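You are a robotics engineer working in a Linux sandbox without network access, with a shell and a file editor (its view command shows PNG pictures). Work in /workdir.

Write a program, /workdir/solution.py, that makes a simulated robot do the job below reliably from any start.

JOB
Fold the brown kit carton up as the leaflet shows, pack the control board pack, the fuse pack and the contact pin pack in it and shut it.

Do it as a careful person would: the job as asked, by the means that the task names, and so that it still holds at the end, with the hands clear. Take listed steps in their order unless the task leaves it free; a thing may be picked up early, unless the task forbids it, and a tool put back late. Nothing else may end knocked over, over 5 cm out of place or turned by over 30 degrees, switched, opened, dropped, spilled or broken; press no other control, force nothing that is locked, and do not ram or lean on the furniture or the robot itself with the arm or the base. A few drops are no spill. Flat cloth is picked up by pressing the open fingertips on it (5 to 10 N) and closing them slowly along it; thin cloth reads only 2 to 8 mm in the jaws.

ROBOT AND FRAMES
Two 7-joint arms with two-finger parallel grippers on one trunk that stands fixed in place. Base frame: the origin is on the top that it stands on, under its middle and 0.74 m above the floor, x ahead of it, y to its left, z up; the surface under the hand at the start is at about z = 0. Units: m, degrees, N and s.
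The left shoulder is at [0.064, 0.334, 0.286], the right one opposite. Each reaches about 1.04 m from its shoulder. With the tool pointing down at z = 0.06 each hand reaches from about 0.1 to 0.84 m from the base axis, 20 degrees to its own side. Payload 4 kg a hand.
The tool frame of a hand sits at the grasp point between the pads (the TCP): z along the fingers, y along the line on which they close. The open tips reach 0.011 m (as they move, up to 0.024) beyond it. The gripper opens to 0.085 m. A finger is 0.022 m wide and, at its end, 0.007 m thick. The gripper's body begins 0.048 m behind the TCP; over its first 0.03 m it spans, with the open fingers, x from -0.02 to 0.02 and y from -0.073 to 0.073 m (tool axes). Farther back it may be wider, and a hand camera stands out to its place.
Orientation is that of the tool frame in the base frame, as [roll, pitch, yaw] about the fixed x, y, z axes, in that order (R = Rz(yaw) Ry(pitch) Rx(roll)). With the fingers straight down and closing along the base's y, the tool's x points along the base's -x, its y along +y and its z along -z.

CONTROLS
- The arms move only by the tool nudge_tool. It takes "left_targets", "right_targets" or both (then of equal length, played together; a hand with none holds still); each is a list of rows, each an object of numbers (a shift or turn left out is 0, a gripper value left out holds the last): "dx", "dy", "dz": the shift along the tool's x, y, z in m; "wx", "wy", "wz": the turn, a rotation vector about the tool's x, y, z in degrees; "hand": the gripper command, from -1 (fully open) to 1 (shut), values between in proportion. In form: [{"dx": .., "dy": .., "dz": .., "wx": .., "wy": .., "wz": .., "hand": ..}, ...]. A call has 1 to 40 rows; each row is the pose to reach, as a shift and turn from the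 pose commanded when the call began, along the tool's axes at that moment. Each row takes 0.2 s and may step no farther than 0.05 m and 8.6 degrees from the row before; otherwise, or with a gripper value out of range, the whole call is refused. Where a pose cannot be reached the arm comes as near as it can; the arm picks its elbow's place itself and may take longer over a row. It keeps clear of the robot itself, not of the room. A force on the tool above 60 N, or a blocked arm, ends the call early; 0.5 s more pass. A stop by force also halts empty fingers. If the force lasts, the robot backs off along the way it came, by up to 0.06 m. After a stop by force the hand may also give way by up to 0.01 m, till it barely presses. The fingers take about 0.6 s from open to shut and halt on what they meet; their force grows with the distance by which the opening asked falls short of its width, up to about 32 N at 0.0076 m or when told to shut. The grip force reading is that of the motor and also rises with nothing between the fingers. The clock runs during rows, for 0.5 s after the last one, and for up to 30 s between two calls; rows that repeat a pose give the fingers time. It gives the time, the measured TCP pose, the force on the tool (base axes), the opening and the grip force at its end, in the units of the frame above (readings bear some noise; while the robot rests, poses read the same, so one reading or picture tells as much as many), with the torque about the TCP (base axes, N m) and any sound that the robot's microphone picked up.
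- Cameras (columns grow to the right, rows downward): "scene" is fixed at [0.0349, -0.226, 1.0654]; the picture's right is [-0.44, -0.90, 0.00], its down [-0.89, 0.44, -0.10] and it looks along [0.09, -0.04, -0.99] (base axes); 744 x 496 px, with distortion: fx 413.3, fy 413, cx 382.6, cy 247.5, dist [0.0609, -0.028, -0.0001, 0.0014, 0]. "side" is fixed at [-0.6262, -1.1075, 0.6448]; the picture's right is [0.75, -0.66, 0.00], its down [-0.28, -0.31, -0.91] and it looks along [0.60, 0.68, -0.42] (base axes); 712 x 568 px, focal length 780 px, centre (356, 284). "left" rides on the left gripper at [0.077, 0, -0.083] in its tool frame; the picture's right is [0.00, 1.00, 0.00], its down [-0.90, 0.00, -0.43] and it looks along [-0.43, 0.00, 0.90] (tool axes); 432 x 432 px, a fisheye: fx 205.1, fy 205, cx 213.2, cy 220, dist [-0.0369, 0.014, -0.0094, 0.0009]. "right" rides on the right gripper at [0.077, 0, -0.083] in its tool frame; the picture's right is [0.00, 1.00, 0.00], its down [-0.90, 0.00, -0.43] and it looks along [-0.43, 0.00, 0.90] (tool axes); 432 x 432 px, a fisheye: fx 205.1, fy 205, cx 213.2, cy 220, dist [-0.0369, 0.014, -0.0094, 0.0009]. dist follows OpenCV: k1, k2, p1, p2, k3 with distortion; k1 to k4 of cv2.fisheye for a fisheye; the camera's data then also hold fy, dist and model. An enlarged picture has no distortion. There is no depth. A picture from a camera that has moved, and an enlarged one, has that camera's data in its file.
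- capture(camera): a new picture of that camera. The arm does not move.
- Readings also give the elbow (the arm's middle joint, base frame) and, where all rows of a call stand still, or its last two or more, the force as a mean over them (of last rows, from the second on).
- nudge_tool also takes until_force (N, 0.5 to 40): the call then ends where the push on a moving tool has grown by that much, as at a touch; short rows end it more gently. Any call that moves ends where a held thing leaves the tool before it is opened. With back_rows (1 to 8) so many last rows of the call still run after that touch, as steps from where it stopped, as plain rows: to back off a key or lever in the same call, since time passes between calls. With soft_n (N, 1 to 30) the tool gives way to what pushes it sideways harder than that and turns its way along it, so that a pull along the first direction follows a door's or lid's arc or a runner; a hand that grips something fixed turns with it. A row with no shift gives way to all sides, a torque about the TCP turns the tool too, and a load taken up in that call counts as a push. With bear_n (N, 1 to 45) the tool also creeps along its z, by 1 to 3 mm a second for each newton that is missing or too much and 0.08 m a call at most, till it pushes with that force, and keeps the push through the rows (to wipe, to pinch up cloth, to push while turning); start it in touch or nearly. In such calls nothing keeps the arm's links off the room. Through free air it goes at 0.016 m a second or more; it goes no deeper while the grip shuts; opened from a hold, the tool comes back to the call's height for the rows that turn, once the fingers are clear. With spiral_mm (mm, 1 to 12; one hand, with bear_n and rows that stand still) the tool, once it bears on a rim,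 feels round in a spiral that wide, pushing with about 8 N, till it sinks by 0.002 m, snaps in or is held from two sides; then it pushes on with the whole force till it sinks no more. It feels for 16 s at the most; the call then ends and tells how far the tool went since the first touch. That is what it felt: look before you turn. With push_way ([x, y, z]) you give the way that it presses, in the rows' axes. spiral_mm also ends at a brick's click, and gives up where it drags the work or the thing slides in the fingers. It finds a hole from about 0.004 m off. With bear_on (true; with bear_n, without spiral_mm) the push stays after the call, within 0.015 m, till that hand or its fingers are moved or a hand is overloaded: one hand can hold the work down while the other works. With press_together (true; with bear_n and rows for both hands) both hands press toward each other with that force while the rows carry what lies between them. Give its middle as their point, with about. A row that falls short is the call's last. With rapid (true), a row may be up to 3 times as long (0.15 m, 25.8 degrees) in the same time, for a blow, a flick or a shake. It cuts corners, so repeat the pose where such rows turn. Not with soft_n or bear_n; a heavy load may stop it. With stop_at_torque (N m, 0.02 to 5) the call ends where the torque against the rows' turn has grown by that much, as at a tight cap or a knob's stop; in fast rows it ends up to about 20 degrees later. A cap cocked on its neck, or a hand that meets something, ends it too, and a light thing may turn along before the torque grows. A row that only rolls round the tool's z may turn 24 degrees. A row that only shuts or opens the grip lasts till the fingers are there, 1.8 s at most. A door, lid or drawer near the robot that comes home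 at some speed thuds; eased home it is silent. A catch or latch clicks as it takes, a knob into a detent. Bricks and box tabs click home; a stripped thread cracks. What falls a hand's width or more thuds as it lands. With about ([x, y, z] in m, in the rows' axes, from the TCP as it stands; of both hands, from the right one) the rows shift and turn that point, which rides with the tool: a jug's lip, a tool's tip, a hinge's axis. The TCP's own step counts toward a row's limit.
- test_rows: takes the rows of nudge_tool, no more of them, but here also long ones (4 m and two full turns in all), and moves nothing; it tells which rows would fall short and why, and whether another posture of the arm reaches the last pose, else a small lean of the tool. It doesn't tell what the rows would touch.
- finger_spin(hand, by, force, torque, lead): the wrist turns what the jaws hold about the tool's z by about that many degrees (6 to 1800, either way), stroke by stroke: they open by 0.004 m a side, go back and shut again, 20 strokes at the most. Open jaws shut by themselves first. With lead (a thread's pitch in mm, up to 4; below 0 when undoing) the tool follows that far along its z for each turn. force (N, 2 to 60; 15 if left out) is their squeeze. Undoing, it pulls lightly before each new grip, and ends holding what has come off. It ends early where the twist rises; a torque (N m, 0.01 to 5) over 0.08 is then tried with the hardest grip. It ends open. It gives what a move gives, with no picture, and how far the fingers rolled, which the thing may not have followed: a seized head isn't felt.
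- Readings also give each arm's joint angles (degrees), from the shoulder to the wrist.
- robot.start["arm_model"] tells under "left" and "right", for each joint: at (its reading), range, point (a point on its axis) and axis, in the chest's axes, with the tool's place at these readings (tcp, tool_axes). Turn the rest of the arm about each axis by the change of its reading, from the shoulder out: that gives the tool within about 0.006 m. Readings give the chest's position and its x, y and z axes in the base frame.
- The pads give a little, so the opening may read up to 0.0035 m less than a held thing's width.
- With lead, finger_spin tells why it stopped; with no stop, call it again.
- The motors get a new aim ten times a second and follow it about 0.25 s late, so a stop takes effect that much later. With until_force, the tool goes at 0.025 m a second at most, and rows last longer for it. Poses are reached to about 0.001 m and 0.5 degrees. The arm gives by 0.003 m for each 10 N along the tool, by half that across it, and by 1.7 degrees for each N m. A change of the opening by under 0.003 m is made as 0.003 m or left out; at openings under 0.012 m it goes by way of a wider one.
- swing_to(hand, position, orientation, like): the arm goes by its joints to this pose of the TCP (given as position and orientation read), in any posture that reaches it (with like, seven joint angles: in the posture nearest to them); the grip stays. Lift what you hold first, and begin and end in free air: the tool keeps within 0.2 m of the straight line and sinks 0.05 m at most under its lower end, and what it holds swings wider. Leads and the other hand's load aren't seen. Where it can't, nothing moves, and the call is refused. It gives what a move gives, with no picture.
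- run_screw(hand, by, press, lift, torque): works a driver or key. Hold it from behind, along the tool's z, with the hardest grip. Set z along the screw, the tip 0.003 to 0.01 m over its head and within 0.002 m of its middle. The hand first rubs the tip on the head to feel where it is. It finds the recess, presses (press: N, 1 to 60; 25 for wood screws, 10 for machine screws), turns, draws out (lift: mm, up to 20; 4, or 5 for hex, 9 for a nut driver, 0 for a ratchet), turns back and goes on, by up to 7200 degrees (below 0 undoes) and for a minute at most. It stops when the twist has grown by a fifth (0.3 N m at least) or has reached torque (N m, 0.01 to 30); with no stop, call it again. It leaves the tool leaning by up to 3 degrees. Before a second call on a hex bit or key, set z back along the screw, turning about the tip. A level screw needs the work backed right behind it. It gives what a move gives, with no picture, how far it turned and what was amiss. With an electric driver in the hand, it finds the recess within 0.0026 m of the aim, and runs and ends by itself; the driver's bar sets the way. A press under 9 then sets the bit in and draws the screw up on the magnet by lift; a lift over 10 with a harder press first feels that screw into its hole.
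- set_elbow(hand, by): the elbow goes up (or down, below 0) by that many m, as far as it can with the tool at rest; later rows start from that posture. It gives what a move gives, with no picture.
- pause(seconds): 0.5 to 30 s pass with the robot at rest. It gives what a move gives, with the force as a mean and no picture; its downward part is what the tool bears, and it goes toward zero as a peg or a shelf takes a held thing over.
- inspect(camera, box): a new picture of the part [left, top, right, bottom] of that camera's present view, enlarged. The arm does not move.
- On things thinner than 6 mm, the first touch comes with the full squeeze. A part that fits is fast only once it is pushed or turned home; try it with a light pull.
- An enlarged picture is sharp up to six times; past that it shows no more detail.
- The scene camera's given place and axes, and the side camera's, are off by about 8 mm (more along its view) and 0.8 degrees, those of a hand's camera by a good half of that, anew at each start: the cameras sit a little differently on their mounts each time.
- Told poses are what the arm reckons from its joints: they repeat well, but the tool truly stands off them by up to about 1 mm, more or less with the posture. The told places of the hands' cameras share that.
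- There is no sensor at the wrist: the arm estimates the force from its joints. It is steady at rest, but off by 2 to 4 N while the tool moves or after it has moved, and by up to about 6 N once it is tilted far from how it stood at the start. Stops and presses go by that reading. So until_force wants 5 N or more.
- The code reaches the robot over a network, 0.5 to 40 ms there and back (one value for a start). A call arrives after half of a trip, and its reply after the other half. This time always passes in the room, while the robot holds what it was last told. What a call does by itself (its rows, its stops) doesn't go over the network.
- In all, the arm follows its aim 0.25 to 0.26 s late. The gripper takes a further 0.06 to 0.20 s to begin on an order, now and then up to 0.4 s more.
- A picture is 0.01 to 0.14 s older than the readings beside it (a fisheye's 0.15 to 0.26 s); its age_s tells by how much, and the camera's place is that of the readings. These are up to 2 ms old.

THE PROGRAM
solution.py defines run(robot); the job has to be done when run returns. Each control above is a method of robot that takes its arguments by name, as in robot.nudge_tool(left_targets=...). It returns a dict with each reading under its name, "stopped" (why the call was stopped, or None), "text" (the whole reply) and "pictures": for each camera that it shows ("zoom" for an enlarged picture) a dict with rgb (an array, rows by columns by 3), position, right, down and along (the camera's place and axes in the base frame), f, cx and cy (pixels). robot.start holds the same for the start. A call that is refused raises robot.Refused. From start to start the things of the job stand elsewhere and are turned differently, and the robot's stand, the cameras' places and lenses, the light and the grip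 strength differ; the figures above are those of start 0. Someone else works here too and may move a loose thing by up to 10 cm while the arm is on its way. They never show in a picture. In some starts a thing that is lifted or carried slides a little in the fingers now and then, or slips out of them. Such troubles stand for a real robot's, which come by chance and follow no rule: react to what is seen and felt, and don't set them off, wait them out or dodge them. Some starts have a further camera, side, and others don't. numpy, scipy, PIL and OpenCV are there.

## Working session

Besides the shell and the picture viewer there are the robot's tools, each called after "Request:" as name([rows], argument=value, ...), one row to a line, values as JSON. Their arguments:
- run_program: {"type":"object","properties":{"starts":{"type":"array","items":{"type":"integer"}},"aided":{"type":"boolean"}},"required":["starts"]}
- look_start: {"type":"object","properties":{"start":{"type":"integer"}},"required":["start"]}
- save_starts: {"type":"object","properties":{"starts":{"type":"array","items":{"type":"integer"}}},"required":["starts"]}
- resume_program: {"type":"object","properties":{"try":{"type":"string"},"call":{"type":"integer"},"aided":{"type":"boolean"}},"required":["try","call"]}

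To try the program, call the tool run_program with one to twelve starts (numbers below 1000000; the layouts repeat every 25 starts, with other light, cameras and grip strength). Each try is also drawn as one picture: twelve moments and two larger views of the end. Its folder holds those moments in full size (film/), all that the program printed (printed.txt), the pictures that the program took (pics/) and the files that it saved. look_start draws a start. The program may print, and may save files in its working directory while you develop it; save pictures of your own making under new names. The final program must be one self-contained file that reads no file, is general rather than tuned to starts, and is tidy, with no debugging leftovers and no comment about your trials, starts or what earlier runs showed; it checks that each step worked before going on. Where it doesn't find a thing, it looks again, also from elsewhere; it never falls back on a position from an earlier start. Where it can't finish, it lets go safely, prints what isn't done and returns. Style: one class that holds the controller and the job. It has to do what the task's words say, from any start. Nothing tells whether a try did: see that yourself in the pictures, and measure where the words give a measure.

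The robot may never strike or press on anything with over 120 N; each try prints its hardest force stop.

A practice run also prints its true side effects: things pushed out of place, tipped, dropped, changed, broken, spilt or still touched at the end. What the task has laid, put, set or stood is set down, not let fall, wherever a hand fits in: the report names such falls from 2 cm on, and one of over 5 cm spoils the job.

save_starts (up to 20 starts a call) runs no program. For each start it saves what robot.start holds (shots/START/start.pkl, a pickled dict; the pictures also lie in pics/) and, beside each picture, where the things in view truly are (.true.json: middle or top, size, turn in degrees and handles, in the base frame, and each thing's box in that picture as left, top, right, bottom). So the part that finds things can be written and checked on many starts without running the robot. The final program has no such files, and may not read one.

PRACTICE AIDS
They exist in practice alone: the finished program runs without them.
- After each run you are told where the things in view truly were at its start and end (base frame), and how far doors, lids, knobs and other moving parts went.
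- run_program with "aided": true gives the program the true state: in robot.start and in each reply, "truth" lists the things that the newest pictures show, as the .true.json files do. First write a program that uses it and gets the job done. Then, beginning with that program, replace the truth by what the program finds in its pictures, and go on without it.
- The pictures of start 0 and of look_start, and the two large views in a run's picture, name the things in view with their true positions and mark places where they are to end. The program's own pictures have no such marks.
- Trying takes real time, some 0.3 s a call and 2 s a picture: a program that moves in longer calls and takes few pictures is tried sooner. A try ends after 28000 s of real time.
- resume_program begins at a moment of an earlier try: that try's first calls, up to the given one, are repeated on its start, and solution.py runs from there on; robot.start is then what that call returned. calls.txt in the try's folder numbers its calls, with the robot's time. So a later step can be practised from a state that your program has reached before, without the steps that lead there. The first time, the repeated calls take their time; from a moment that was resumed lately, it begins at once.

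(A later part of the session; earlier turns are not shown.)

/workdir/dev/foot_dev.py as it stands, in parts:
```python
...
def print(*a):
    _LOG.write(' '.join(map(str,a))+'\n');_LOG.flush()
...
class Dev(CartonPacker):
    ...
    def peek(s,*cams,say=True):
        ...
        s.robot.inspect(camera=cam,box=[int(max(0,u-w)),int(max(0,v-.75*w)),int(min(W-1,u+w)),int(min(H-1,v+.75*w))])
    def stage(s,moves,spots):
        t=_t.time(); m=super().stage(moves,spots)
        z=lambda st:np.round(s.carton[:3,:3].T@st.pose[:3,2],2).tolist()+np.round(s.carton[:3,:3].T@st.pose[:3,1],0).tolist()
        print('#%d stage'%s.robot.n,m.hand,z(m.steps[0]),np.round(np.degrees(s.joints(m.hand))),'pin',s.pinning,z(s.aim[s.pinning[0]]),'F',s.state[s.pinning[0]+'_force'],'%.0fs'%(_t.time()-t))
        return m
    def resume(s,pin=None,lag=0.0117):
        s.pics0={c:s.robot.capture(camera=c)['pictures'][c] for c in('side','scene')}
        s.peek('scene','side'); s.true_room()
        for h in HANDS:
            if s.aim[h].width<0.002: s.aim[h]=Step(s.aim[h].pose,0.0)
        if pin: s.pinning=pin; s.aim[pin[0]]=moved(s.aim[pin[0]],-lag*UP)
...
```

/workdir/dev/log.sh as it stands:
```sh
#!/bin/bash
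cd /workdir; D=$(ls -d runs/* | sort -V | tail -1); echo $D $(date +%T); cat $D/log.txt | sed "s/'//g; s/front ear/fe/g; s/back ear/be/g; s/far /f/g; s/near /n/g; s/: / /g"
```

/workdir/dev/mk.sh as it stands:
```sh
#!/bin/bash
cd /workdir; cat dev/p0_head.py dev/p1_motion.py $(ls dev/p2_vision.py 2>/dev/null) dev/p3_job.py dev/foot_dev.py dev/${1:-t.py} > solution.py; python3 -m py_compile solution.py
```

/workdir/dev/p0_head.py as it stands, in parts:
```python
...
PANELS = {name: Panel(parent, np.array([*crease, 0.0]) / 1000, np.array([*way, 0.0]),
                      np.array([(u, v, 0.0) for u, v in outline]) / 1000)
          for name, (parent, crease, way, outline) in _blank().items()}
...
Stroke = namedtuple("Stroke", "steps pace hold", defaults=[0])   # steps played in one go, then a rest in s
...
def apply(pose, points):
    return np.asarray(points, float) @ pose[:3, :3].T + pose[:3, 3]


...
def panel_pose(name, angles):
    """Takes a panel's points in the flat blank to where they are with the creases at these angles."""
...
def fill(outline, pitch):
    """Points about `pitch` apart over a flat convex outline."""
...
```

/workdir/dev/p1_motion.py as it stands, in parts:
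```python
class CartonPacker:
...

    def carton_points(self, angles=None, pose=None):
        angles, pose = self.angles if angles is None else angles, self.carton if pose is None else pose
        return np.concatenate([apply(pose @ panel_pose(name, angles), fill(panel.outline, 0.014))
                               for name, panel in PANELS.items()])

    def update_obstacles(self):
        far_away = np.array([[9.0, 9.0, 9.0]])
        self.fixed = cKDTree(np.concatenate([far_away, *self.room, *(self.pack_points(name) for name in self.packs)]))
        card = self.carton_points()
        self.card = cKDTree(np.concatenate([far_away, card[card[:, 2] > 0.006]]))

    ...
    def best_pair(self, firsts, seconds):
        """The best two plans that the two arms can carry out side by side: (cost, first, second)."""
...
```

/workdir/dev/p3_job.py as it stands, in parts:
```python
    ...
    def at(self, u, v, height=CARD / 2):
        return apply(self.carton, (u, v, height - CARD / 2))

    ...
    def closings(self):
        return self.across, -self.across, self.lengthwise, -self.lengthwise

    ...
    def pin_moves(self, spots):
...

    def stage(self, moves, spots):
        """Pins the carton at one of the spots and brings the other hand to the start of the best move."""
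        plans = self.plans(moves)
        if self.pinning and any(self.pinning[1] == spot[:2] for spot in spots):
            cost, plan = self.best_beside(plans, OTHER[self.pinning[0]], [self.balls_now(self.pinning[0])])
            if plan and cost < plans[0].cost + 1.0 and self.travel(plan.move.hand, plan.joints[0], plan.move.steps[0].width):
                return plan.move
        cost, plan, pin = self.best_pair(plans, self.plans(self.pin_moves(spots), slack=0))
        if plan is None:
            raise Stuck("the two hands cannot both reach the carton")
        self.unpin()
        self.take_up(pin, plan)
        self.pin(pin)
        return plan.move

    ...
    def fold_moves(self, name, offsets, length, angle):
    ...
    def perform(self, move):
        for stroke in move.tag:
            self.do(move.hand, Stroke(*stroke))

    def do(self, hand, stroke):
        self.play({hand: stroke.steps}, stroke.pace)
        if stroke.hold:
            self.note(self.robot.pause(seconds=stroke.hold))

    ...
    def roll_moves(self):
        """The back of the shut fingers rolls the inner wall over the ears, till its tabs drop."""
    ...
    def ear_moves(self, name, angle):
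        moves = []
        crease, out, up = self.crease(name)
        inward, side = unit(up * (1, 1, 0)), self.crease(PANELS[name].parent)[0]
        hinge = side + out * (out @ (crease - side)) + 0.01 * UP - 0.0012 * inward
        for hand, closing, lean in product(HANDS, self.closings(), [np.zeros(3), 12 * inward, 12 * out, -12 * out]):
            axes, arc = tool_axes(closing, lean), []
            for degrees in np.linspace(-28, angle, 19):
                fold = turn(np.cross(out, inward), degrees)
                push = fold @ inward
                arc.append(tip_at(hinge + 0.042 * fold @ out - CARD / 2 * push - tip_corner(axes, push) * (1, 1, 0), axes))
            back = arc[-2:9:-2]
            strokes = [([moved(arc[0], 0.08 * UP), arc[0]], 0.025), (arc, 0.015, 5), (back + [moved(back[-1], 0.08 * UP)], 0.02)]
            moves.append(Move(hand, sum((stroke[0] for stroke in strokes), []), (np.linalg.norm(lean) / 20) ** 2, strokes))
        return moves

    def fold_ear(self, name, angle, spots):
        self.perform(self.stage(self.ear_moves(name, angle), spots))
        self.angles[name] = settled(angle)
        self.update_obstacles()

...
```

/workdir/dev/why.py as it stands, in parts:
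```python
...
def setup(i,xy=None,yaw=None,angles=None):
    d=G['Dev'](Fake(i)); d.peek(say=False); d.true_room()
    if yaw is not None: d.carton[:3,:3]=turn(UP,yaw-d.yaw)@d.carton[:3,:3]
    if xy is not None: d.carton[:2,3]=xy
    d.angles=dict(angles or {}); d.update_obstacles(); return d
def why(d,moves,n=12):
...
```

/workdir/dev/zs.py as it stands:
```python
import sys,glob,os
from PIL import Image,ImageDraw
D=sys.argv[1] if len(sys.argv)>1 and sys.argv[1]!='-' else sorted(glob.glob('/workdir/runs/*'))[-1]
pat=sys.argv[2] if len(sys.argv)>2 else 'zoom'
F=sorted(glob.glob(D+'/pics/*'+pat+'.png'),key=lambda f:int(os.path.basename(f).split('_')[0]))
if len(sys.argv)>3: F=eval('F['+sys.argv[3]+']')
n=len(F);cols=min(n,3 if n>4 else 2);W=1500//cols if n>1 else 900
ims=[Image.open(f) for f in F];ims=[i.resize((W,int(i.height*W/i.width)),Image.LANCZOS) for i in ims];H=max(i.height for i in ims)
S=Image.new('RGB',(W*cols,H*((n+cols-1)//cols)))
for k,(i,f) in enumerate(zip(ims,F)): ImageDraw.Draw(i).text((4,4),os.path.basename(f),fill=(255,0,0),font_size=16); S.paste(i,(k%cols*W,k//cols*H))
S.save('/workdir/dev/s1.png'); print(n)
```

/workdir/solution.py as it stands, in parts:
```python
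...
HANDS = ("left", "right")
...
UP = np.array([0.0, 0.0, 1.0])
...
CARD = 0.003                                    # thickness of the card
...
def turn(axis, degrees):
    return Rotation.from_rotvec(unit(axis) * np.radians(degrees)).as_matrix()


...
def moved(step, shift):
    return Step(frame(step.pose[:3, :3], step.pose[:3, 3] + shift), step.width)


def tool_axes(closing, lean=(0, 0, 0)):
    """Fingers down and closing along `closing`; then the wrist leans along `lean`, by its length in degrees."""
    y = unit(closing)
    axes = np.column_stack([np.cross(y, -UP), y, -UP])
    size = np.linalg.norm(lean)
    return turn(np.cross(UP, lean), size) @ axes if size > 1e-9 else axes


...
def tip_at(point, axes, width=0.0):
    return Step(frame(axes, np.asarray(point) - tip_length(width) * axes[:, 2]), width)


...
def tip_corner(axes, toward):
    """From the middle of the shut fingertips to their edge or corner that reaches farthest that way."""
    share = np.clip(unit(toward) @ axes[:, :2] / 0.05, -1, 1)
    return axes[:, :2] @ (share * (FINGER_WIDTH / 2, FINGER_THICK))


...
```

```bash
cd /workdir && python3 - <<'E'
s=open('dev/p1_motion.py').read()
s=s.replace('''    def carton_points(self, angles=None, pose=None):
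        angles, pose = self.angles if angles is None else angles, self.carton if pose is None else pose
        return np.concatenate([apply(pose @ panel_pose(name, angles), fill(panel.outline, 0.014))
                               for name, panel in PANELS.items()])

    def update_obstacles(self):''','''    def carton_points(self, angles=None, pose=None, without=()):
        angles, pose = self.angles if angles is None else angles, self.carton if pose is None else pose
        return np.concatenate([apply(pose @ panel_pose(name, angles), fill(panel.outline, 0.014))
                               for name, panel in PANELS.items() if name not in without])

    def update_obstacles(self, without=()):''').replace("card = self.carton_points()","card = self.carton_points(without=without)")
open('dev/p1_motion.py','w').write(s)
s=open('dev/p3_job.py').read()
s=s.replace('''    def stage(self, moves, spots):
        """Pins the carton at one of the spots and brings the other hand to the start of the best move."""
        plans = self.plans(moves)
''','''    def stage(self, moves, spots, moving=()):
        """Pins the carton at one of the spots and brings the other hand to the start of the best move."""
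        self.update_obstacles(without=moving)
        plans = self.plans(moves)
        self.update_obstacles()
''')
open('dev/p3_job.py','w').write(s)
s=open('dev/foot_dev.py').read()
s=s.replace("def stage(s,moves,spots):","def stage(s,moves,spots,*a):").replace("super().stage(moves,spots)","super().stage(moves,spots,*a)")
open('dev/foot_dev.py','w').write(s)
E
tail -5 runs/035_start5/calls.txt
cat > dev/t.py <<'E'
def trial(d):
    d.resume(('left',(0,0.055)),0.0092); d.loud=True
    back=[(u,v,0) for u in(0,) for v in(0.055,0.075,0.09)]
    d.watch=(d.at(0,-0.06,0.03),0.13)
    d.perform(d.stage(d.roll_moves(),back,('front','rim','inner')))
    d.peek('scene','side')
E
dev/mk.sh
```

```text
180 389.9 s inspect
181 392.4 s nudge_tool
182 392.4 s inspect
183 392.5 s capture
184 392.5 s capture
```

Request:
resume_program(try="runs/035_start5", call=182, aided=true)

```text
start 5: the program ran to its end; ended at 421 s after 31 calls; force stops 0; side effects: kit back is still touched; picture: runs/036_start5/film.png
truly, at the start (base frame, m): brown kit carton middle [0.224, -0.134, 0.002], turned -3.0 degrees; control board pack middle [0.197, 0.263, 0.01], turned 39.0 degrees; brown kit carton inside top [0.224, -0.132, 0.003], turned -3.0 degrees; fuse pack middle [0.318, 0.268, 0.009], turned -61.0 degrees; contact pin pack middle [0.278, -0.442, 0.009], turned 5.0 degrees; brown kit carton right lid wing middle [0.34, 0.059, 0.002], turned to 0.0 degrees (shut 90.0, open 0.0); brown kit carton right back ear middle [0.344, -0.04, 0.002], turned to 0.0 degrees (shut 90.0, open 0.0); brown kit carton right front ear middle [0.333, -0.243, 0.002], turned to -0.0 degrees (shut 90.0, open 0.0); brown kit carton right side middle [0.339, -0.14, 0.002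], turned to 0.0 degrees (shut 90.0, open 0.0); brown kit carton lid middle [0.234, 0.062, 0.002], turned to 0.0 degrees (shut 90.0, open 0.0); brown kit carton back wall middle [0.229, -0.034, 0.002], turned to -0.0 degrees (shut 90.0, open 0.0); brown kit carton lid flap middle [0.239, 0.153, 0.002], turned to 0.0 degrees (shut 90.0, open 0.0); brown kit carton inner wall middle [0.215, -0.289, 0.002], turned to 0.0 degrees (shut 90.0, open 0.0); brown kit carton wall top middle [0.217, -0.262, 0.002], turned to -0.0 degrees (shut 90.0, open 0.0); brown kit carton front wall middle [0.218, -0.235, 0.002], turned to -0.0 degrees (shut 90.0, open 0.0); brown kit carton left lid wing middle [0.129, 0.071, 0.002], turned to 0.0 degrees (shut 90.0, open 0.0)
truly, at the end (base frame, m): brown kit carton middle [0.255, -0.02, 0.001], turned 2.0 degrees; control board pack middle [0.198, 0.317, 0.01], turned 2.0 degrees; brown kit carton inside top [0.255, -0.018, 0.003], turned 2.0 degrees; fuse pack middle [0.339, 0.288, 0.009], turned -66.0 degrees; contact pin pack middle [0.278, -0.442, 0.009], turned 5.0 degrees; brown kit carton back wall middle [0.252, 0.081, 0.001], turned to 0.1 degrees (shut 90.0, open 0.0); brown kit carton inner wall middle [0.259, -0.105, 0.057], turned to 67.2 degrees (shut 90.0, open 0.0); brown kit carton left back ear middle [0.185, 0.054, 0.029], turned to 84.0 degrees (shut 90.0, open 0.0); brown kit carton right back ear middle [0.32, 0.059, 0.028], turned to 83.9 degrees (shut 90.0, open 0.0); brown kit carton wall top middle [0.26, -0.126, 0.043], turned to 34.2 degrees (shut 90.0, open 0.0); brown kit carton front wall middle [0.259, -0.111, 0.021], turned to 51.9 degrees (shut 90.0, open 0.0); brown kit carton left front ear middle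 [0.193, -0.098, 0.029], turned to 85.1 degrees (shut 90.0, open 0.0); brown kit carton lid middle [0.248, 0.176, 0.002], turned to 0.1 degrees (shut 90.0, open 0.0); brown kit carton right front ear middle [0.324, -0.093, 0.029], turned to 84.4 degrees (shut 90.0, open 0.0); brown kit carton left side middle [0.161, -0.023, 0.025], turned to 82.7 degrees (shut 90.0, open 0.0); brown kit carton right side middle [0.35, -0.016, 0.025], turned to 83.1 degrees (shut 90.0, open 0.0)
truly, parts that move: brown kit carton right lid wing turns from 90 (shut) to 0 (open) degrees: 0 at the start, 0 to 0 on the way, 0 at the end; brown kit carton right back ear turns from 90 (shut) to 0 (open) degrees: 0 at the start, 0 to 84 on the way, 83.9 at the end; brown kit carton right front ear turns from 90 (shut) to 0 (open) degrees: -0 at the start, -0 to 103.7 on the way, 84.4 at the end; brown kit carton right side turns from 90 (shut) to 0 (open) degrees: 0 at the start, 0 to 88.3 on the way, 83.1 at the end; brown kit carton lid turns from 90 (shut) to 0 (open) degrees: 0 at the start, -0.3 to 0.1 on the way, 0.1 at the end; brown kit carton back wall turns from 90 (shut) to 0 (open) degrees: -0 at the start, -0 to 0.3 on the way, 0.1 at the end; brown kit carton lid flap turns from 90 (shut) to 0 (open) degrees: 0 at the start, 0 to 0 on the way, 0 at the end; brown kit carton inner wall turns from 90 (shut) to 0 (open) degrees: 0 at the start, 0 to 120 on the way, 67.2 at the end
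```

```bash
cd /workdir && dev/log.sh
```

```text
runs/036_start5 10:34:09
#4 t392 TRUE [ 0.2546 -0.0172] 1.9 {front 50.9, rim 13.9, inner 55.6, fside 77.2, ffe 84.3, fbe 83.9, nside 79.3, nfe 85.1, nbe 84.0}
  #5 t397 l tip [-9.3 47.1 90.3] lag [-0.1 -1.6  0.3] F [ 0. -0. -1.] w 0.0 
  #8 t405 l tip [-10.1  84.7  21. ] lag [-0.3  0.6 -0.4] F [ 0. -0. -0.] w 0.0 
  #9 t406 l tip [-9.4 84.2  6.5] lag [ 0.4  0.2 11. ] F [-0.  2. 30.] w 0.0 
#9 stage right [0.0, 0.0, -1.0, -0.0, -1.0, 0.0] [ 29.  13. -16. 132.   6.  36. -47.] pin (left, (0, 0.09)) [-0.35, -0.35, -0.87, 0.0, -1.0, 0.0] F [-0.3, 1.7, 30.2] 15s
  #10 t407 r tip [  -0.1 -127.2   67.7] lag [-0.   0.  -0.2] F [-1. -0. -1.] w 0.0 
      {front 50.8, rim 13.9, inner 55.6, fside 77.2, ffe 84.3, fbe 83.9, nside 79.3, nfe 85.1, nbe 84.0}
  #12 t410 r tip [ -0.1 -52.2  58.8] lag [-0.1  0.4  1.2] F [-0. -2.  2.] w 0.0 
      {front 86.5, rim 18.4, inner 72.6, fside 77.9, ffe 96.3, fbe 83.9, nside 79.2, nfe 88.8, nbe 84.0}
  #14 t412 r tip [  0.4 -42.9  52.3] lag [ 0.4 -4.8 19. ] F [ -4. -18.  51.] w 0.0 
      {front 91.6, rim 22.4, inner 75.2, fside 81.3, ffe 103.7, fbe 83.9, nside 80.0, nfe 94.9, nbe 84.0}
  #16 t414 r tip [  1.3 -41.1  29.5] lag [ 1.1 10.8 13.2] F [-5. 13. 29.] w 0.0 
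      {front 88.8, rim 29.3, inner 106.5, fside 84.1, ffe 89.4, fbe 83.9, nside 83.7, nfe 89.3, nbe 84.0}
  #18 t416 r tip [  1.6 -45.   25.3] lag [ 1.5 12.8  8.3] F [-3. 18. 16.] w 0.0 
      {front 89.0, rim 35.8, inner 110.2, fside 85.1, ffe 89.4, fbe 83.9, nside 85.0, nfe 89.4, nbe 84.0}
  #20 t416 r tip [  2.5 -50.   22.8] lag [ 2.3 12.8  5.8] F [-2. 19.  9.] w 0.0 
      {front 89.2, rim 41.9, inner 113.2, fside 86.0, ffe 89.4, fbe 83.9, nside 86.0, nfe 89.4, nbe 84.0}
  #22 t417 r tip [  2.6 -53.3  19.1] lag [2.4 9.7 7.1] F [-0. 14. 12.] w 0.0 
      {front 89.4, rim 49.9, inner 115.0, fside 86.9, ffe 89.5, fbe 83.9, nside 86.9, nfe 89.5, nbe 84.0}
  #24 t418 r tip [  2.2 -56.9  14.8] lag [2.1 6.4 6.8] F [-0.  9. 15.] w 0.0 
      {front 90.4, rim 54.9, inner 120.0, fside 87.7, ffe 89.8, fbe 83.9, nside 87.7, nfe 89.8, nbe 84.0}
  #26 t419 r tip [  2.2 -56.7  13.2] lag [ 2.   6.7 10.2] F [-2.  9. 26.] w 0.0 
      {front 89.5, rim 70.1, inner 105.6, fside 88.3, ffe 89.6, fbe 83.9, nside 88.3, nfe 89.6, nbe 84.0}
  #28 t421 r tip [  0.  -47.7  83.1] lag [ 0.  -0.2  0.1] F [ 0.  0. -2.] w 0.0 
      {front 51.9, rim 34.2, inner 67.2, fside 83.1, ffe 84.4, fbe 83.9, nside 82.7, nfe 85.1, nbe 84.0}
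#31 t421 TRUE [ 0.2554 -0.0196] 2.0 {front 51.9, rim 34.2, inner 67.2, fside 83.1, ffe 84.4, fbe 83.9, nside 82.7, nfe 85.1, nbe 84.0}
```

```bash
cd /workdir && python3 dev/zs.py - zoom 1:10
```

```text
9
```

View /workdir/dev/s1.png

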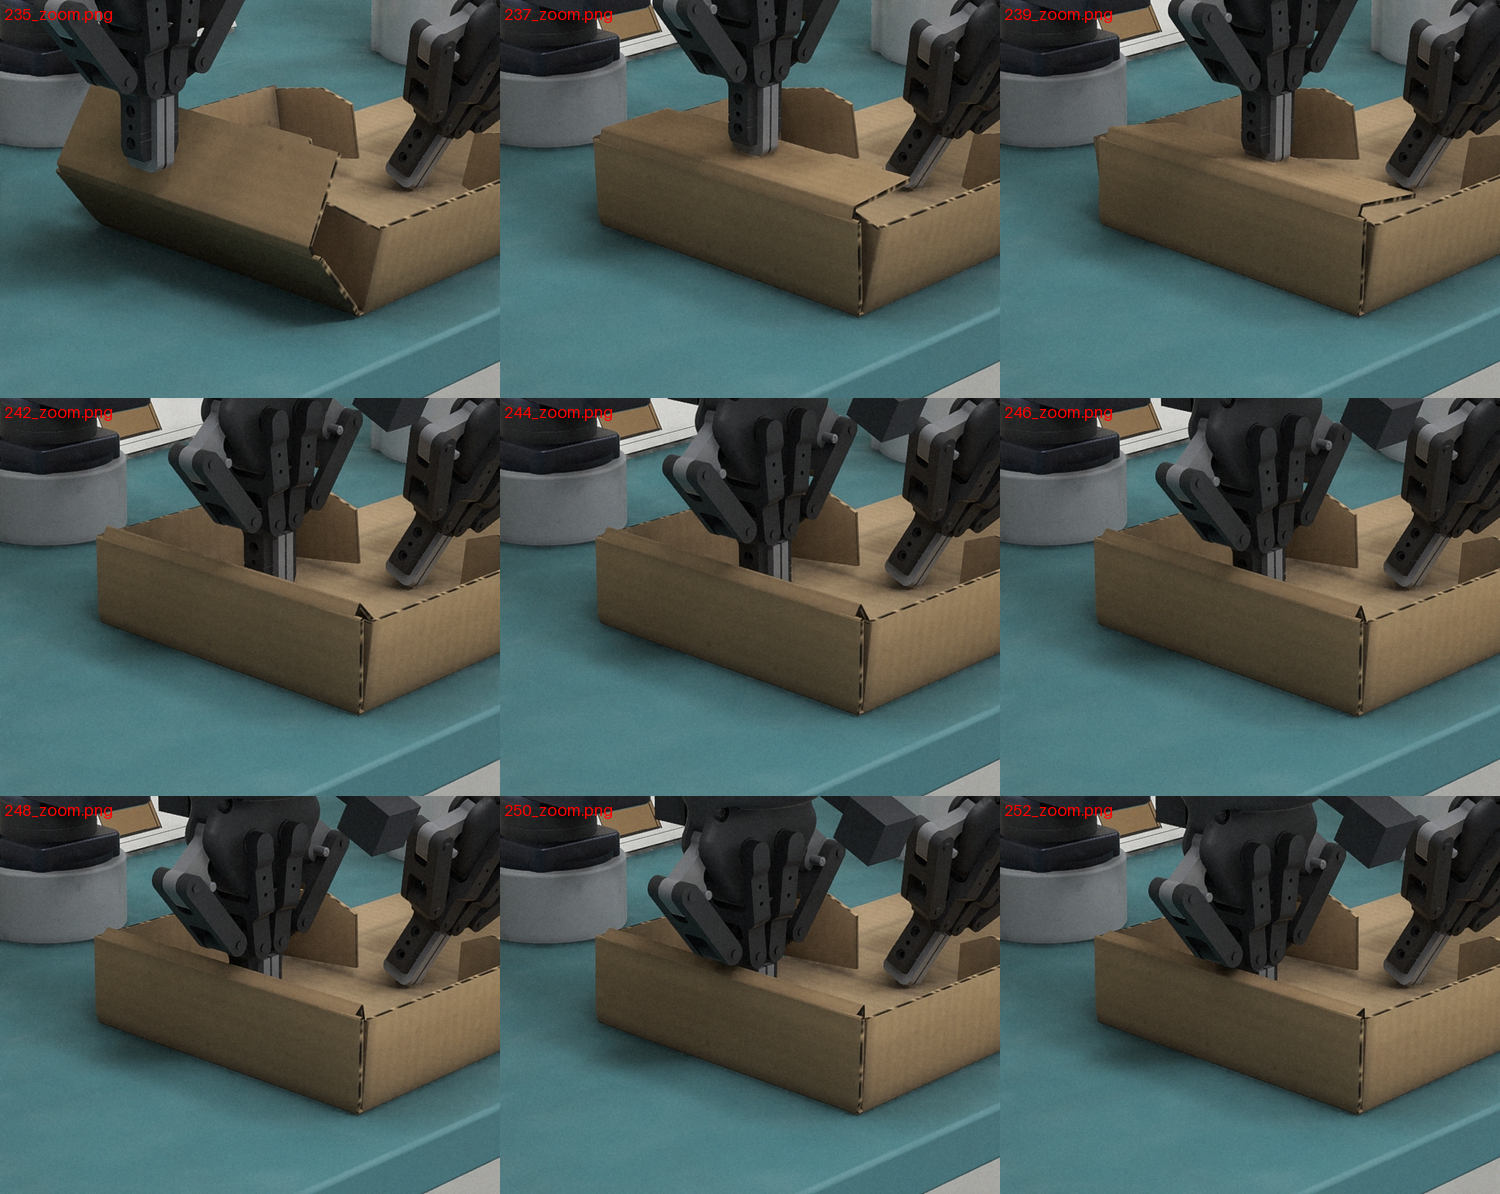

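```bash
cd /workdir
python3 - <<'E'
s=open('dev/p3_job.py').read()
old=s[s.index('        hinge = side + out *'):s.index('            strokes = [([moved(arc[0], 0.08 * UP), arc[0]], 0.025), (arc, 0.015, 5)')]
new='''        hinge = side + out * (out @ (crease - side)) - 0.0012 * inward
        for hand, closing, lean in product(HANDS, self.closings(), [np.zeros(3), 12 * inward, 12 * out, -12 * out]):
            axes = tool_axes(closing, lean)

            def against(degrees, height):
                fold = turn(np.cross(out, inward), degrees)
                push = fold @ inward
                return tip_at(hinge + height * UP + 0.042 * fold @ out - CARD / 2 * push - tip_corner(axes, push) * (1, 1, 0), axes)

            arc = [against(*pair) for pair in np.linspace((-28, 0.02), (angle, 0.012), 19)]
            back = [against(*pair) for pair in np.linspace((angle - 15, 0.011), (70, 0.006), 5)]
'''
s=s.replace(old,new)
open('dev/p3_job.py','w').write(s)
E
cat runs/022_start5/solution.py | sed -n '/^def trial/,$p'
```

```text
def trial(d):
    d.resume(); d.loud=True
    spots=[(u,v,0) for u in(-0.04,0,0.04) for v in(-0.04,0,0.04)]
    d.fold_flat('far side',(0,),0.048,150,[(-0.04,0,0),(-0.06,0,0)]); d.peek('scene','side')
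    d.fold_flat('near side',(0,),0.048,150,[(0.04,0,0),(0.06,0,0)]); d.peek('scene','side')
    d.loud=False
    for n,g in zip(('far front ear','far back ear','near back ear','near front ear'),(145,145,145,145)):
        d.fold_ear(n,g,[s for s in spots if s[0]*(1 if 'far' in n else -1)<=0]); d.peek('scene','side')
    d.loud=True
    back=[(u,v,0) for u in(-0.04,0,0.04) for v in(0.03,0.055)]
    d.perform(d.stage(d.curl_moves(),back)); d.peek('scene','side')
    m=d.stage(d.roll_moves(),back); d.watch=(d.at(0,-0.06,0.03),0.16); d.perform(m); d.peek('scene','side')
```

```bash
cd /workdir && cat > dev/t.py <<'E'
def trial(d):
    d.resume(); d.loud=True
    spots=[(u,v,0) for u in(-0.04,0,0.04) for v in(-0.04,0,0.04)]
    for n,g,sp in(('far side',162,-1),('near side',172,1)):
        m=d.stage(d.fold_moves(n,(0,),0.048,g),[(0.04*sp,0,0),(0.06*sp,0,0)])
        for k,st in enumerate(m.tag):
            d.watch=(d.at(0,0,0.03),0.2) if k>=4 else None
            d.do(m.hand,Stroke(*st))
        d.watch=None; d.peek('scene','side')
    d.loud=False
    for n,g in zip(('far front ear','far back ear','near back ear','near front ear'),(145,145,145,145)):
        d.fold_ear(n,g,[s for s in spots if s[0]*(1 if 'far' in n else -1)<=0]); d.peek('scene','side')
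E
dev/mk.sh
```

```text
(no output)
```

Request:
resume_program(try="runs/017_start5", call=16, aided=true)

```text
start 5: the program ran to its end; ended at 79 s after 21 calls; force stops 0; side effects: kit is still touched; picture: runs/037_start5/film.png
truly, at the start (base frame, m): brown kit carton middle [0.224, -0.134, 0.002], turned -3.0 degrees; control board pack middle [0.197, 0.263, 0.01], turned 39.0 degrees; brown kit carton inside top [0.224, -0.132, 0.003], turned -3.0 degrees; fuse pack middle [0.318, 0.268, 0.009], turned -61.0 degrees; contact pin pack middle [0.278, -0.442, 0.009], turned 5.0 degrees; brown kit carton right lid wing middle [0.34, 0.059, 0.002], turned to 0.0 degrees (shut 90.0, open 0.0); brown kit carton right back ear middle [0.344, -0.04, 0.002], turned to 0.0 degrees (shut 90.0, open 0.0); brown kit carton right front ear middle [0.333, -0.243, 0.002], turned to -0.0 degrees (shut 90.0, open 0.0); brown kit carton right side middle [0.339, -0.14, 0.002], turned to 0.0 degrees (shut 90.0, open 0.0); brown kit carton lid middle [0.234, 0.062, 0.002], turned to 0.0 degrees (shut 90.0, open 0.0); brown kit carton back wall middle [0.229, -0.034, 0.002], turned to -0.0 degrees (shut 90.0, open 0.0); brown kit carton lid flap middle [0.239, 0.153, 0.002], turned to 0.0 degrees (shut 90.0, open 0.0); brown kit carton inner wall middle [0.215, -0.289, 0.002], turned to 0.0 degrees (shut 90.0, open 0.0); brown kit carton wall top middle [0.217, -0.262, 0.002], turned to -0.0 degrees (shut 90.0, open 0.0); brown kit carton front wall middle [0.218, -0.235, 0.002], turned to -0.0 degrees (shut 90.0, open 0.0); brown kit carton left lid wing middle [0.129, 0.071, 0.002], turned to 0.0 degrees (shut 90.0, open 0.0)
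truly, at the end (base frame, m): brown kit carton middle [0.253, -0.02, 0.002], turned 4.0 degrees; control board pack middle [0.197, 0.313, 0.01], turned 4.0 degrees; brown kit carton inside top [0.253, -0.019, 0.003], turned 4.0 degrees; fuse pack middle [0.33, 0.285, 0.009], turned -62.0 degrees; contact pin pack middle [0.278, -0.442, 0.009], turned 5.0 degrees; brown kit carton left side middle [0.138, -0.028, 0.002], turned to 0.4 degrees (shut 90.0, open 0.0); brown kit carton right side middle [0.344, -0.014, 0.026], turned to 91.1 degrees (shut 90.0, open 0.0); brown kit carton left back ear middle [0.131, 0.072, 0.002], turned to 0.3 degrees (shut 90.0, open 0.0); brown kit carton left front ear middle [0.145, -0.13, 0.002], turned to -0.0 degrees (shut 90.0, open 0.0); brown kit carton back wall middle [0.246, 0.08, 0.002], turned to 0.1 degrees (shut 90.0, open 0.0); brown kit carton front wall middle [0.26, -0.121, 0.002], turned to 0.1 degrees (shut 90.0, open 0.0); brown kit carton right back ear middle [0.352, 0.083, 0.026], turned to -31.8 degrees (shut 90.0, open 0.0); brown kit carton right front ear middle [0.366, -0.111, 0.026], turned to -31.7 degrees (shut 90.0, open 0.0); brown kit carton wall top middle [0.262, -0.148, 0.002], turned to 0.0 degrees (shut 90.0, open 0.0); brown kit carton inner wall middle [0.263, -0.175, 0.002], turned to 0.0 degrees (shut 90.0, open 0.0); brown kit carton left lid wing middle [0.135, 0.171, 0.002], turned to 0.0 degrees (shut 90.0, open 0.0)
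truly, parts that move: brown kit carton right lid wing turns from 90 (shut) to 0 (open) degrees: 0 at the start, 0 to 0 on the way, 0 at the end; brown kit carton right back ear turns from 90 (shut) to 0 (open) degrees: 0 at the start, -61.6 to 0.2 on the way, -31.8 at the end; brown kit carton right front ear turns from 90 (shut) to 0 (open) degrees: -0 at the start, -61.6 to -0 on the way, -31.7 at the end; brown kit carton right side turns from 90 (shut) to 0 (open) degrees: 0 at the start, 0 to 155.6 on the way, 91.1 at the end; brown kit carton lid turns from 90 (shut) to 0 (open) degrees: 0 at the start, 0 to 0 on the way, 0 at the end; brown kit carton back wall turns from 90 (shut) to 0 (open) degrees: -0 at the start, -0 to 0.1 on the way, 0.1 at the end; brown kit carton lid flap turns from 90 (shut) to 0 (open) degrees: 0 at the start, 0 to 0 on the way, 0 at the end; brown kit carton inner wall turns from 90 (shut) to 0 (open) degrees: 0 at the start, 0 to 0 on the way, 0 at the end
```

```bash
cd /workdir && dev/log.sh
```

```text
runs/037_start5 10:37:30
#4 t33 TRUE [ 0.2538 -0.0198] 3.8 {}
  #8 t51 l tip [-54.9   9.9  20.8] lag [-0.7  0.  -0.7] F [-0. -0.  2.] w 0.0 
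  #9 t52 l tip [-53.7   9.6   7. ] lag [ 0.4 -0.2 11.5] F [-2.  5. 29.] w 0.0 
#9 stage right [0.07, 0.0, -1.0, -0.0, -1.0, -0.0] [ 44.  33.  -0. 100.   4.  44. -43.] pin (left, (-0.06, 0)) [0.35, 0.35, -0.87, 1.0, -0.0, 0.0] F [-2.2, 4.9, 28.7] 20s
  #10 t54 r tip [159.7  -0.   12.6] lag [ 0.2 -0.   0.3] F [ 1.  1. -0.] w 0.0 
  #11 t56 r tip [150.8  -0.1   2.3] lag [ 7.9 -0.2  2. ] F [11.  1. -1.] w 0.0 
  #12 t58 r tip [144.9  -0.1  22.6] lag [ 7.5 -0.2  1.9] F [12. -1.  0.] w 0.0 
  #14 t63 r tip [149.4  -0.4   1.3] lag [ 3.7 -0.5  1. ] F [ 6.  1. -0.] w 0.0 
  #15 t69 r tip [70.9  0.2 25.4] lag [4.8 0.1 9.6] F [ 6. -4. 19.] w 0.0 
      {fside 155.6, ffe -61.6, fbe -61.6}
  #18 t79 r tip [103.7   0.1 102.3] lag [-0.3  0.   1. ] F [ 1.  1. -1.] w 0.0 
      {fside 91.1, ffe -31.7, fbe -31.8}
#21 t79 TRUE [ 0.253  -0.0204] 4.0 {fside 91.1, ffe -31.7, fbe -31.8}
STUCK the two hands cannot both reach the carton
```

```bash
cd /workdir && sed -i 's/np.linspace((-28, 0.02), (angle, 0.012), 19)/np.linspace((-56, 0.02), (angle, 0.012), 21)/' dev/p3_job.py && cat > dev/t.py <<'E'
def trial(d):
    d.resume(('left',(-0.06,0)),0.0115); d.loud=True
    spots=[(u,v,0) for u in(-0.04,0,0.04) for v in(-0.04,0,0.04)]
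    for n,g,sp in(('near side',158,1),):
        m=d.stage(d.fold_moves(n,(0,),0.048,g),[(u*sp,v,0) for u in(0.02,0.04,0.06) for v in(-0.015,0,0.015)])
        for k,st in enumerate(m.tag):
            d.watch=(d.at(0,0,0.03),0.2) if k>=4 else None
            d.do(m.hand,Stroke(*st))
        d.watch=None; d.peek('scene','side')
    d.loud=False
    for n,g in zip(('far front ear','far back ear','near back ear','near front ear'),(145,145,145,145)):
        d.fold_ear(n,g,[s for s in spots if s[0]*(1 if 'far' in n else -1)<=0]); d.peek('scene','side')
E
dev/mk.sh; tail -3 runs/037_start5/calls.txt; cat dev/why.py
```

```text
35 79.2 s inspect
36 79.2 s capture
37 79.2 s capture
from fake import *
def setup(i,xy=None,yaw=None,angles=None):
    d=G['Dev'](Fake(i)); d.peek(say=False); d.true_room()
    if yaw is not None: d.carton[:3,:3]=turn(UP,yaw-d.yaw)@d.carton[:3,:3]
    if xy is not None: d.carton[:2,3]=xy
    d.angles=dict(angles or {}); d.update_obstacles(); return d
def why(d,moves,n=12):
    for m in moves[:n]:
        st=[m.steps[int(round(k))] for k in np.linspace(0,len(m.steps)-1,min(12,len(m.steps)))]
        P=np.array([s.pose for s in st]); q=d.first_guesses(m.hand,P[:1])[0]; tr=[];ms=[]
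        for k in range(len(st)):
            q,miss=d.inverse(m.hand,q,np.repeat(P[k:k+1],len(q),0),5 if k else 18); tr.append(q); a=d.arms[m.hand]
            ms.append((miss<0.002)&(np.minimum(q-a['low'],a['high']-q).min(1)>np.radians(3)))
        ok=np.all(ms,0); tr=np.array(tr).transpose(1,0,2)
        if not ok.any(): print(m.hand,round(m.cost,2),'IK',np.sum(ms,1)); continue
        b=d.balls(m.hand,tr[ok],np.array([s.width for s in st])); f=d.clearance(b,True); k=f.min(1).argmax(); j=f[k].argmin(); B=b[k,j]
        card=np.minimum(d.card.query(B)[0],B[:,2])-RADII+0.012; card[FINGER_BALLS]=1
        mo=(np.linalg.norm(B[:,None]-d.mounts[:,:3],axis=2)-d.mounts[:,3]).min(1)-RADII; mo[len(HAND_BALLS)]=1; fx=d.fixed.query(B)[0]-RADII
        print(m.hand,round(m.cost,2),'free %.0f'%(f[k,j]*1e3),'step',j,'card %.0f b%d mount %.0f b%d fixed %.0f'%(card.min()*1e3,card.argmin(),mo.min()*1e3,mo.argmin(),fx.min()*1e3))
TRAY={'far side':60,'near side':60,**{e+' '+k+' ear':90 for e in('far','near') for k in('front','back')}}
```

Request:
resume_program(try="runs/037_start5", call=35, aided=true)

```text
start 5: the program ran to its end; ended at 79 s after 4 calls; force stops 0; side effects: kit is still touched; picture: runs/038_start5/film.png
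truly, at the start (base frame, m): brown kit carton middle [0.224, -0.134, 0.002], turned -3.0 degrees; control board pack middle [0.197, 0.263, 0.01], turned 39.0 degrees; brown kit carton inside top [0.224, -0.132, 0.003], turned -3.0 degrees; fuse pack middle [0.318, 0.268, 0.009], turned -61.0 degrees; contact pin pack middle [0.278, -0.442, 0.009], turned 5.0 degrees; brown kit carton right lid wing middle [0.34, 0.059, 0.002], turned to 0.0 degrees (shut 90.0, open 0.0); brown kit carton right back ear middle [0.344, -0.04, 0.002], turned to 0.0 degrees (shut 90.0, open 0.0); brown kit carton right front ear middle [0.333, -0.243, 0.002], turned to -0.0 degrees (shut 90.0, open 0.0); brown kit carton right side middle [0.339, -0.14, 0.002], turned to 0.0 degrees (shut 90.0, open 0.0); brown kit carton lid middle [0.234, 0.062, 0.002], turned to 0.0 degrees (shut 90.0, open 0.0); brown kit carton back wall middle [0.229, -0.034, 0.002], turned to -0.0 degrees (shut 90.0, open 0.0); brown kit carton lid flap middle [0.239, 0.153, 0.002], turned to 0.0 degrees (shut 90.0, open 0.0); brown kit carton inner wall middle [0.215, -0.289, 0.002], turned to 0.0 degrees (shut 90.0, open 0.0); brown kit carton wall top middle [0.217, -0.262, 0.002], turned to -0.0 degrees (shut 90.0, open 0.0); brown kit carton front wall middle [0.218, -0.235, 0.002], turned to -0.0 degrees (shut 90.0, open 0.0); brown kit carton left lid wing middle [0.129, 0.071, 0.002], turned to 0.0 degrees (shut 90.0, open 0.0)
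truly, at the end (base frame, m): brown kit carton middle [0.253, -0.02, 0.002], turned 4.0 degrees; control board pack middle [0.197, 0.313, 0.01], turned 4.0 degrees; brown kit carton inside top [0.253, -0.019, 0.003], turned 4.0 degrees; fuse pack middle [0.33, 0.285, 0.009], turned -62.0 degrees; contact pin pack middle [0.278, -0.442, 0.009], turned 5.0 degrees; brown kit carton left side middle [0.138, -0.028, 0.002], turned to 0.4 degrees (shut 90.0, open 0.0); brown kit carton right side middle [0.344, -0.014, 0.026], turned to 91.1 degrees (shut 90.0, open 0.0); brown kit carton left back ear middle [0.131, 0.072, 0.002], turned to 0.3 degrees (shut 90.0, open 0.0); brown kit carton left front ear middle [0.145, -0.13, 0.002], turned to -0.0 degrees (shut 90.0, open 0.0); brown kit carton back wall middle [0.246, 0.08, 0.002], turned to 0.1 degrees (shut 90.0, open 0.0); brown kit carton front wall middle [0.26, -0.121, 0.002], turned to 0.1 degrees (shut 90.0, open 0.0); brown kit carton right back ear middle [0.352, 0.083, 0.026], turned to -31.8 degrees (shut 90.0, open 0.0); brown kit carton right front ear middle [0.366, -0.111, 0.026], turned to -31.7 degrees (shut 90.0, open 0.0); brown kit carton wall top middle [0.262, -0.148, 0.002], turned to 0.0 degrees (shut 90.0, open 0.0); brown kit carton inner wall middle [0.263, -0.175, 0.002], turned to 0.0 degrees (shut 90.0, open 0.0); brown kit carton left lid wing middle [0.135, 0.171, 0.002], turned to 0.0 degrees (shut 90.0, open 0.0)
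truly, parts that move: brown kit carton right lid wing turns from 90 (shut) to 0 (open) degrees: 0 at the start, 0 to 0 on the way, 0 at the end; brown kit carton right back ear turns from 90 (shut) to 0 (open) degrees: 0 at the start, -61.6 to 0.2 on the way, -31.8 at the end; brown kit carton right front ear turns from 90 (shut) to 0 (open) degrees: -0 at the start, -61.6 to -0 on the way, -31.7 at the end; brown kit carton right side turns from 90 (shut) to 0 (open) degrees: 0 at the start, 0 to 155.6 on the way, 91.1 at the end; brown kit carton lid turns from 90 (shut) to 0 (open) degrees: 0 at the start, 0 to 0 on the way, 0 at the end; brown kit carton back wall turns from 90 (shut) to 0 (open) degrees: -0 at the start, -0 to 0.1 on the way, 0.1 at the end; brown kit carton lid flap turns from 90 (shut) to 0 (open) degrees: 0 at the start, 0 to 0 on the way, 0 at the end; brown kit carton inner wall turns from 90 (shut) to 0 (open) degrees: 0 at the start, 0 to 0 on the way, 0 at the end
```

```bash
cd /workdir && dev/log.sh
```

```text
runs/038_start5 10:39:58
#4 t79 TRUE [ 0.253  -0.0204] 4.0 {fside 91.1, ffe -31.7, fbe -31.8}
STUCK the two hands cannot both reach the carton
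```

```bash
cd /workdir && sed -i 's/d.clearance(b,True)/d.clearance(b,0.012)/' dev/why.py && cat > /tmp/w.py <<'E'
import sys; sys.path.insert(0,'/workdir/dev')
from why import *
d=setup(5,(0.253,-0.0204),4.0,{'far side':91,'far front ear':-32,'far back ear':-32})
for g in (150,158):
    M=d.fold_moves('near side',(0,),0.048,g); P=d.plans(M); print(g,len(M),len(P),[(p.move.hand,round(p.cost,1)) for p in P[:6]])
    Q=d.plans(d.pin_moves([(u,v,0) for u in(0.02,0.04,0.06) for v in(0,)]),slack=0); print(len(Q)); c,a,b=d.best_pair(P,Q); print(c,a and (a.move.hand,a.cost,b.move.tag,b.cost))
why(d,M,48)
E
python3 /tmp/w.py
```

```text
150 48 54 [('left', np.float64(1.8)), ('right', np.float64(1.9)), ('left', np.float64(1.9)), ('left', np.float64(2.0)), ('right', np.float64(2.1)), ('right', np.float64(2.3))]
896
inf None
158 48 90 [('left', np.float64(1.3)), ('left', np.float64(1.3)), ('left', np.float64(1.4)), ('right', np.float64(1.4)), ('right', np.float64(1.6)), ('right', np.float64(1.8))]
896
inf None
left 0.1 free -4 step 3 card 52 b6 mount -4 b13 fixed 204
left 3.1 free -3 step 3 card 50 b6 mount -3 b3 fixed 197
left 4.1 free -0 step 3 card 51 b6 mount -0 b3 fixed 205
left 4.1 free -7 step 3 card 51 b6 mount -7 b3 fixed 191
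left 0.35 free 4 step 3 card 52 b6 mount 4 b13 fixed 199
left 3.35 free 8 step 3 card 46 b6 mount 8 b3 fixed 191
left 4.35 free 11 step 3 card 47 b6 mount 11 b3 fixed 199
left 4.35 free 5 step 3 card 47 b6 mount 5 b3 fixed 186
left 0.6 free 18 step 3 card 51 b6 mount 18 b13 fixed 194
left 3.6 free 22 step 3 card 41 b6 mount 22 b3 fixed 186
left 4.6 free 21 step 0 card 132 b6 mount 21 b0 fixed 241
left 4.6 free 19 step 3 card 42 b6 mount 19 b3 fixed 181
left 0.1 free -9 step 3 card 52 b2 mount -9 b14 fixed 204
left 3.1 free -3 step 3 card 50 b2 mount -3 b7 fixed 178
left 4.1 free -0 step 3 card 51 b2 mount -0 b7 fixed 193
left 4.1 free -7 step 3 card 51 b2 mount -7 b7 fixed 165
left 0.35 free 1 step 3 card 52 b2 mount 1 b14 fixed 199
left 3.35 free 8 step 3 card 46 b2 mount 8 b7 fixed 170
left 4.35 free 11 step 3 card 47 b2 mount 11 b7 fixed 185
left 4.35 free 5 step 3 card 47 b2 mount 5 b7 fixed 158
left 0.6 free 15 step 3 card 51 b2 mount 15 b14 fixed 194
left 3.6 free 22 step 3 card 41 b2 mount 22 b7 fixed 162
left 4.6 free 21 step 0 card 132 b2 mount 21 b4 fixed 238
left 4.6 free 19 step 3 card 42 b2 mount 19 b7 fixed 150
right 0.1 free -4 step 3 card 52 b2 mount -4 b13 fixed 204
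right 3.1 free -3 step 3 card 50 b6 mount -3 b3 fixed 197
right 4.1 free -0 step 3 card 51 b6 mount -0 b3 fixed 205
right 4.1 free -7 step 3 card 51 b6 mount -7 b3 fixed 191
right 0.35 free 4 step 3 card 52 b2 mount 4 b13 fixed 199
right 3.35 free 8 step 3 card 46 b6 mount 8 b3 fixed 191
right 4.35 free 11 step 3 card 47 b6 mount 11 b3 fixed 199
right 4.35 free 5 step 3 card 47 b6 mount 5 b3 fixed 186
right 0.6 free 18 step 3 card 51 b2 mount 18 b13 fixed 194
right 3.6 free 22 step 3 card 41 b6 mount 22 b3 fixed 186
right 4.6 free 21 step 0 card 132 b6 mount 21 b0 fixed 241
right 4.6 free 19 step 3 card 42 b6 mount 19 b3 fixed 181
right 0.1 free -9 step 3 card 52 b2 mount -9 b14 fixed 204
right 3.1 free -3 step 3 card 50 b2 mount -3 b7 fixed 178
right 4.1 free -0 step 3 card 51 b2 mount -0 b7 fixed 193
right 4.1 free -7 step 3 card 51 b2 mount -7 b7 fixed 165
right 0.35 free 1 step 3 card 52 b2 mount 1 b14 fixed 199
right 3.35 free 8 step 3 card 46 b2 mount 8 b7 fixed 170
right 4.35 free 11 step 3 card 47 b2 mount 11 b7 fixed 185
right 4.35 free 5 step 3 card 47 b2 mount 5 b7 fixed 158
right 0.6 free 15 step 3 card 51 b2 mount 15 b14 fixed 194
right 3.6 free 22 step 3 card 41 b2 mount 22 b7 fixed 162
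right 4.6 free 21 step 0 card 132 b2 mount 21 b4 fixed 238
right 4.6 free 19 step 3 card 42 b2 mount 19 b7 fixed 150
```

```bash
cd /workdir && cat > /tmp/w.py <<'E'
import sys,time; sys.path.insert(0,'/workdir/dev')
from why import *
d=setup(5,(0.253,-0.0204),4.0,{'far side':91,'far front ear':-32,'far back ear':-32})
for off in (0,-0.045,0.045):
    t=time.time()
    M=d.fold_moves('near side',(off,),0.048,158); t1=time.time(); P=d.plans(M); t2=time.time(); print(off,len(M),len(P),[(p.move.hand,round(float(p.cost),1)) for p in P[:6]])
    Q=d.plans(d.pin_moves([(u,v,0) for u in(0.02,0.06) for v in(-0.05,0,0.05) if abs(v-off)<0.06]),slack=0); t3=time.time(); c,a,b=d.best_pair(P,Q); print(c,a and (a.move.hand,a.cost,b.move.tag,b.cost),t1-t,t2-t1,t3-t2,time.time()-t3)
E
python3 /tmp/w.py
```

```text
0 48 90 [('left', 1.3), ('left', 1.3), ('left', 1.4), ('right', 1.4), ('right', 1.6), ('right', 1.8)]
5.108346122869323 ('left', np.float64(2.819135309544314), (0.06, -0.05), np.float64(1.9935146153249286)) 0.062196969985961914 0.4189033508300781 2.6855971813201904 2.7006561756134033
-0.045 48 136 [('left', 0.6), ('left', 0.7), ('left', 0.7), ('left', 0.8), ('left', 0.9), ('left', 0.9)]
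2.7965500426710364 ('left', np.float64(0.5608110364537755), (0.02, 0), np.float64(0.9450142609752754)) 0.11968088150024414 0.5631318092346191 1.770498275756836 3.0169456005096436
0.045 48 48 [('left', 2.5), ('left', 2.5), ('right', 2.6), ('left', 2.7), ('right', 2.7), ('right', 2.7)]
9.919315170578331 ('left', np.float64(6.39600010458468), (0.06, 0), np.float64(2.248646717203297)) 0.25803446769714355 0.5865051746368408 1.8259193897247314 4.609703063964844
```

```bash
cd /workdir && sed -i "s/m=d.stage(d.fold_moves(n,(0,),0.048,g),.*/m=d.stage(d.fold_moves(n,(-0.045,),0.048,g),[(u,v,0) for u in(0.02,0.06) for v in(-0.05,0)])/" dev/t.py && dev/mk.sh
```

```text
(no output)
```

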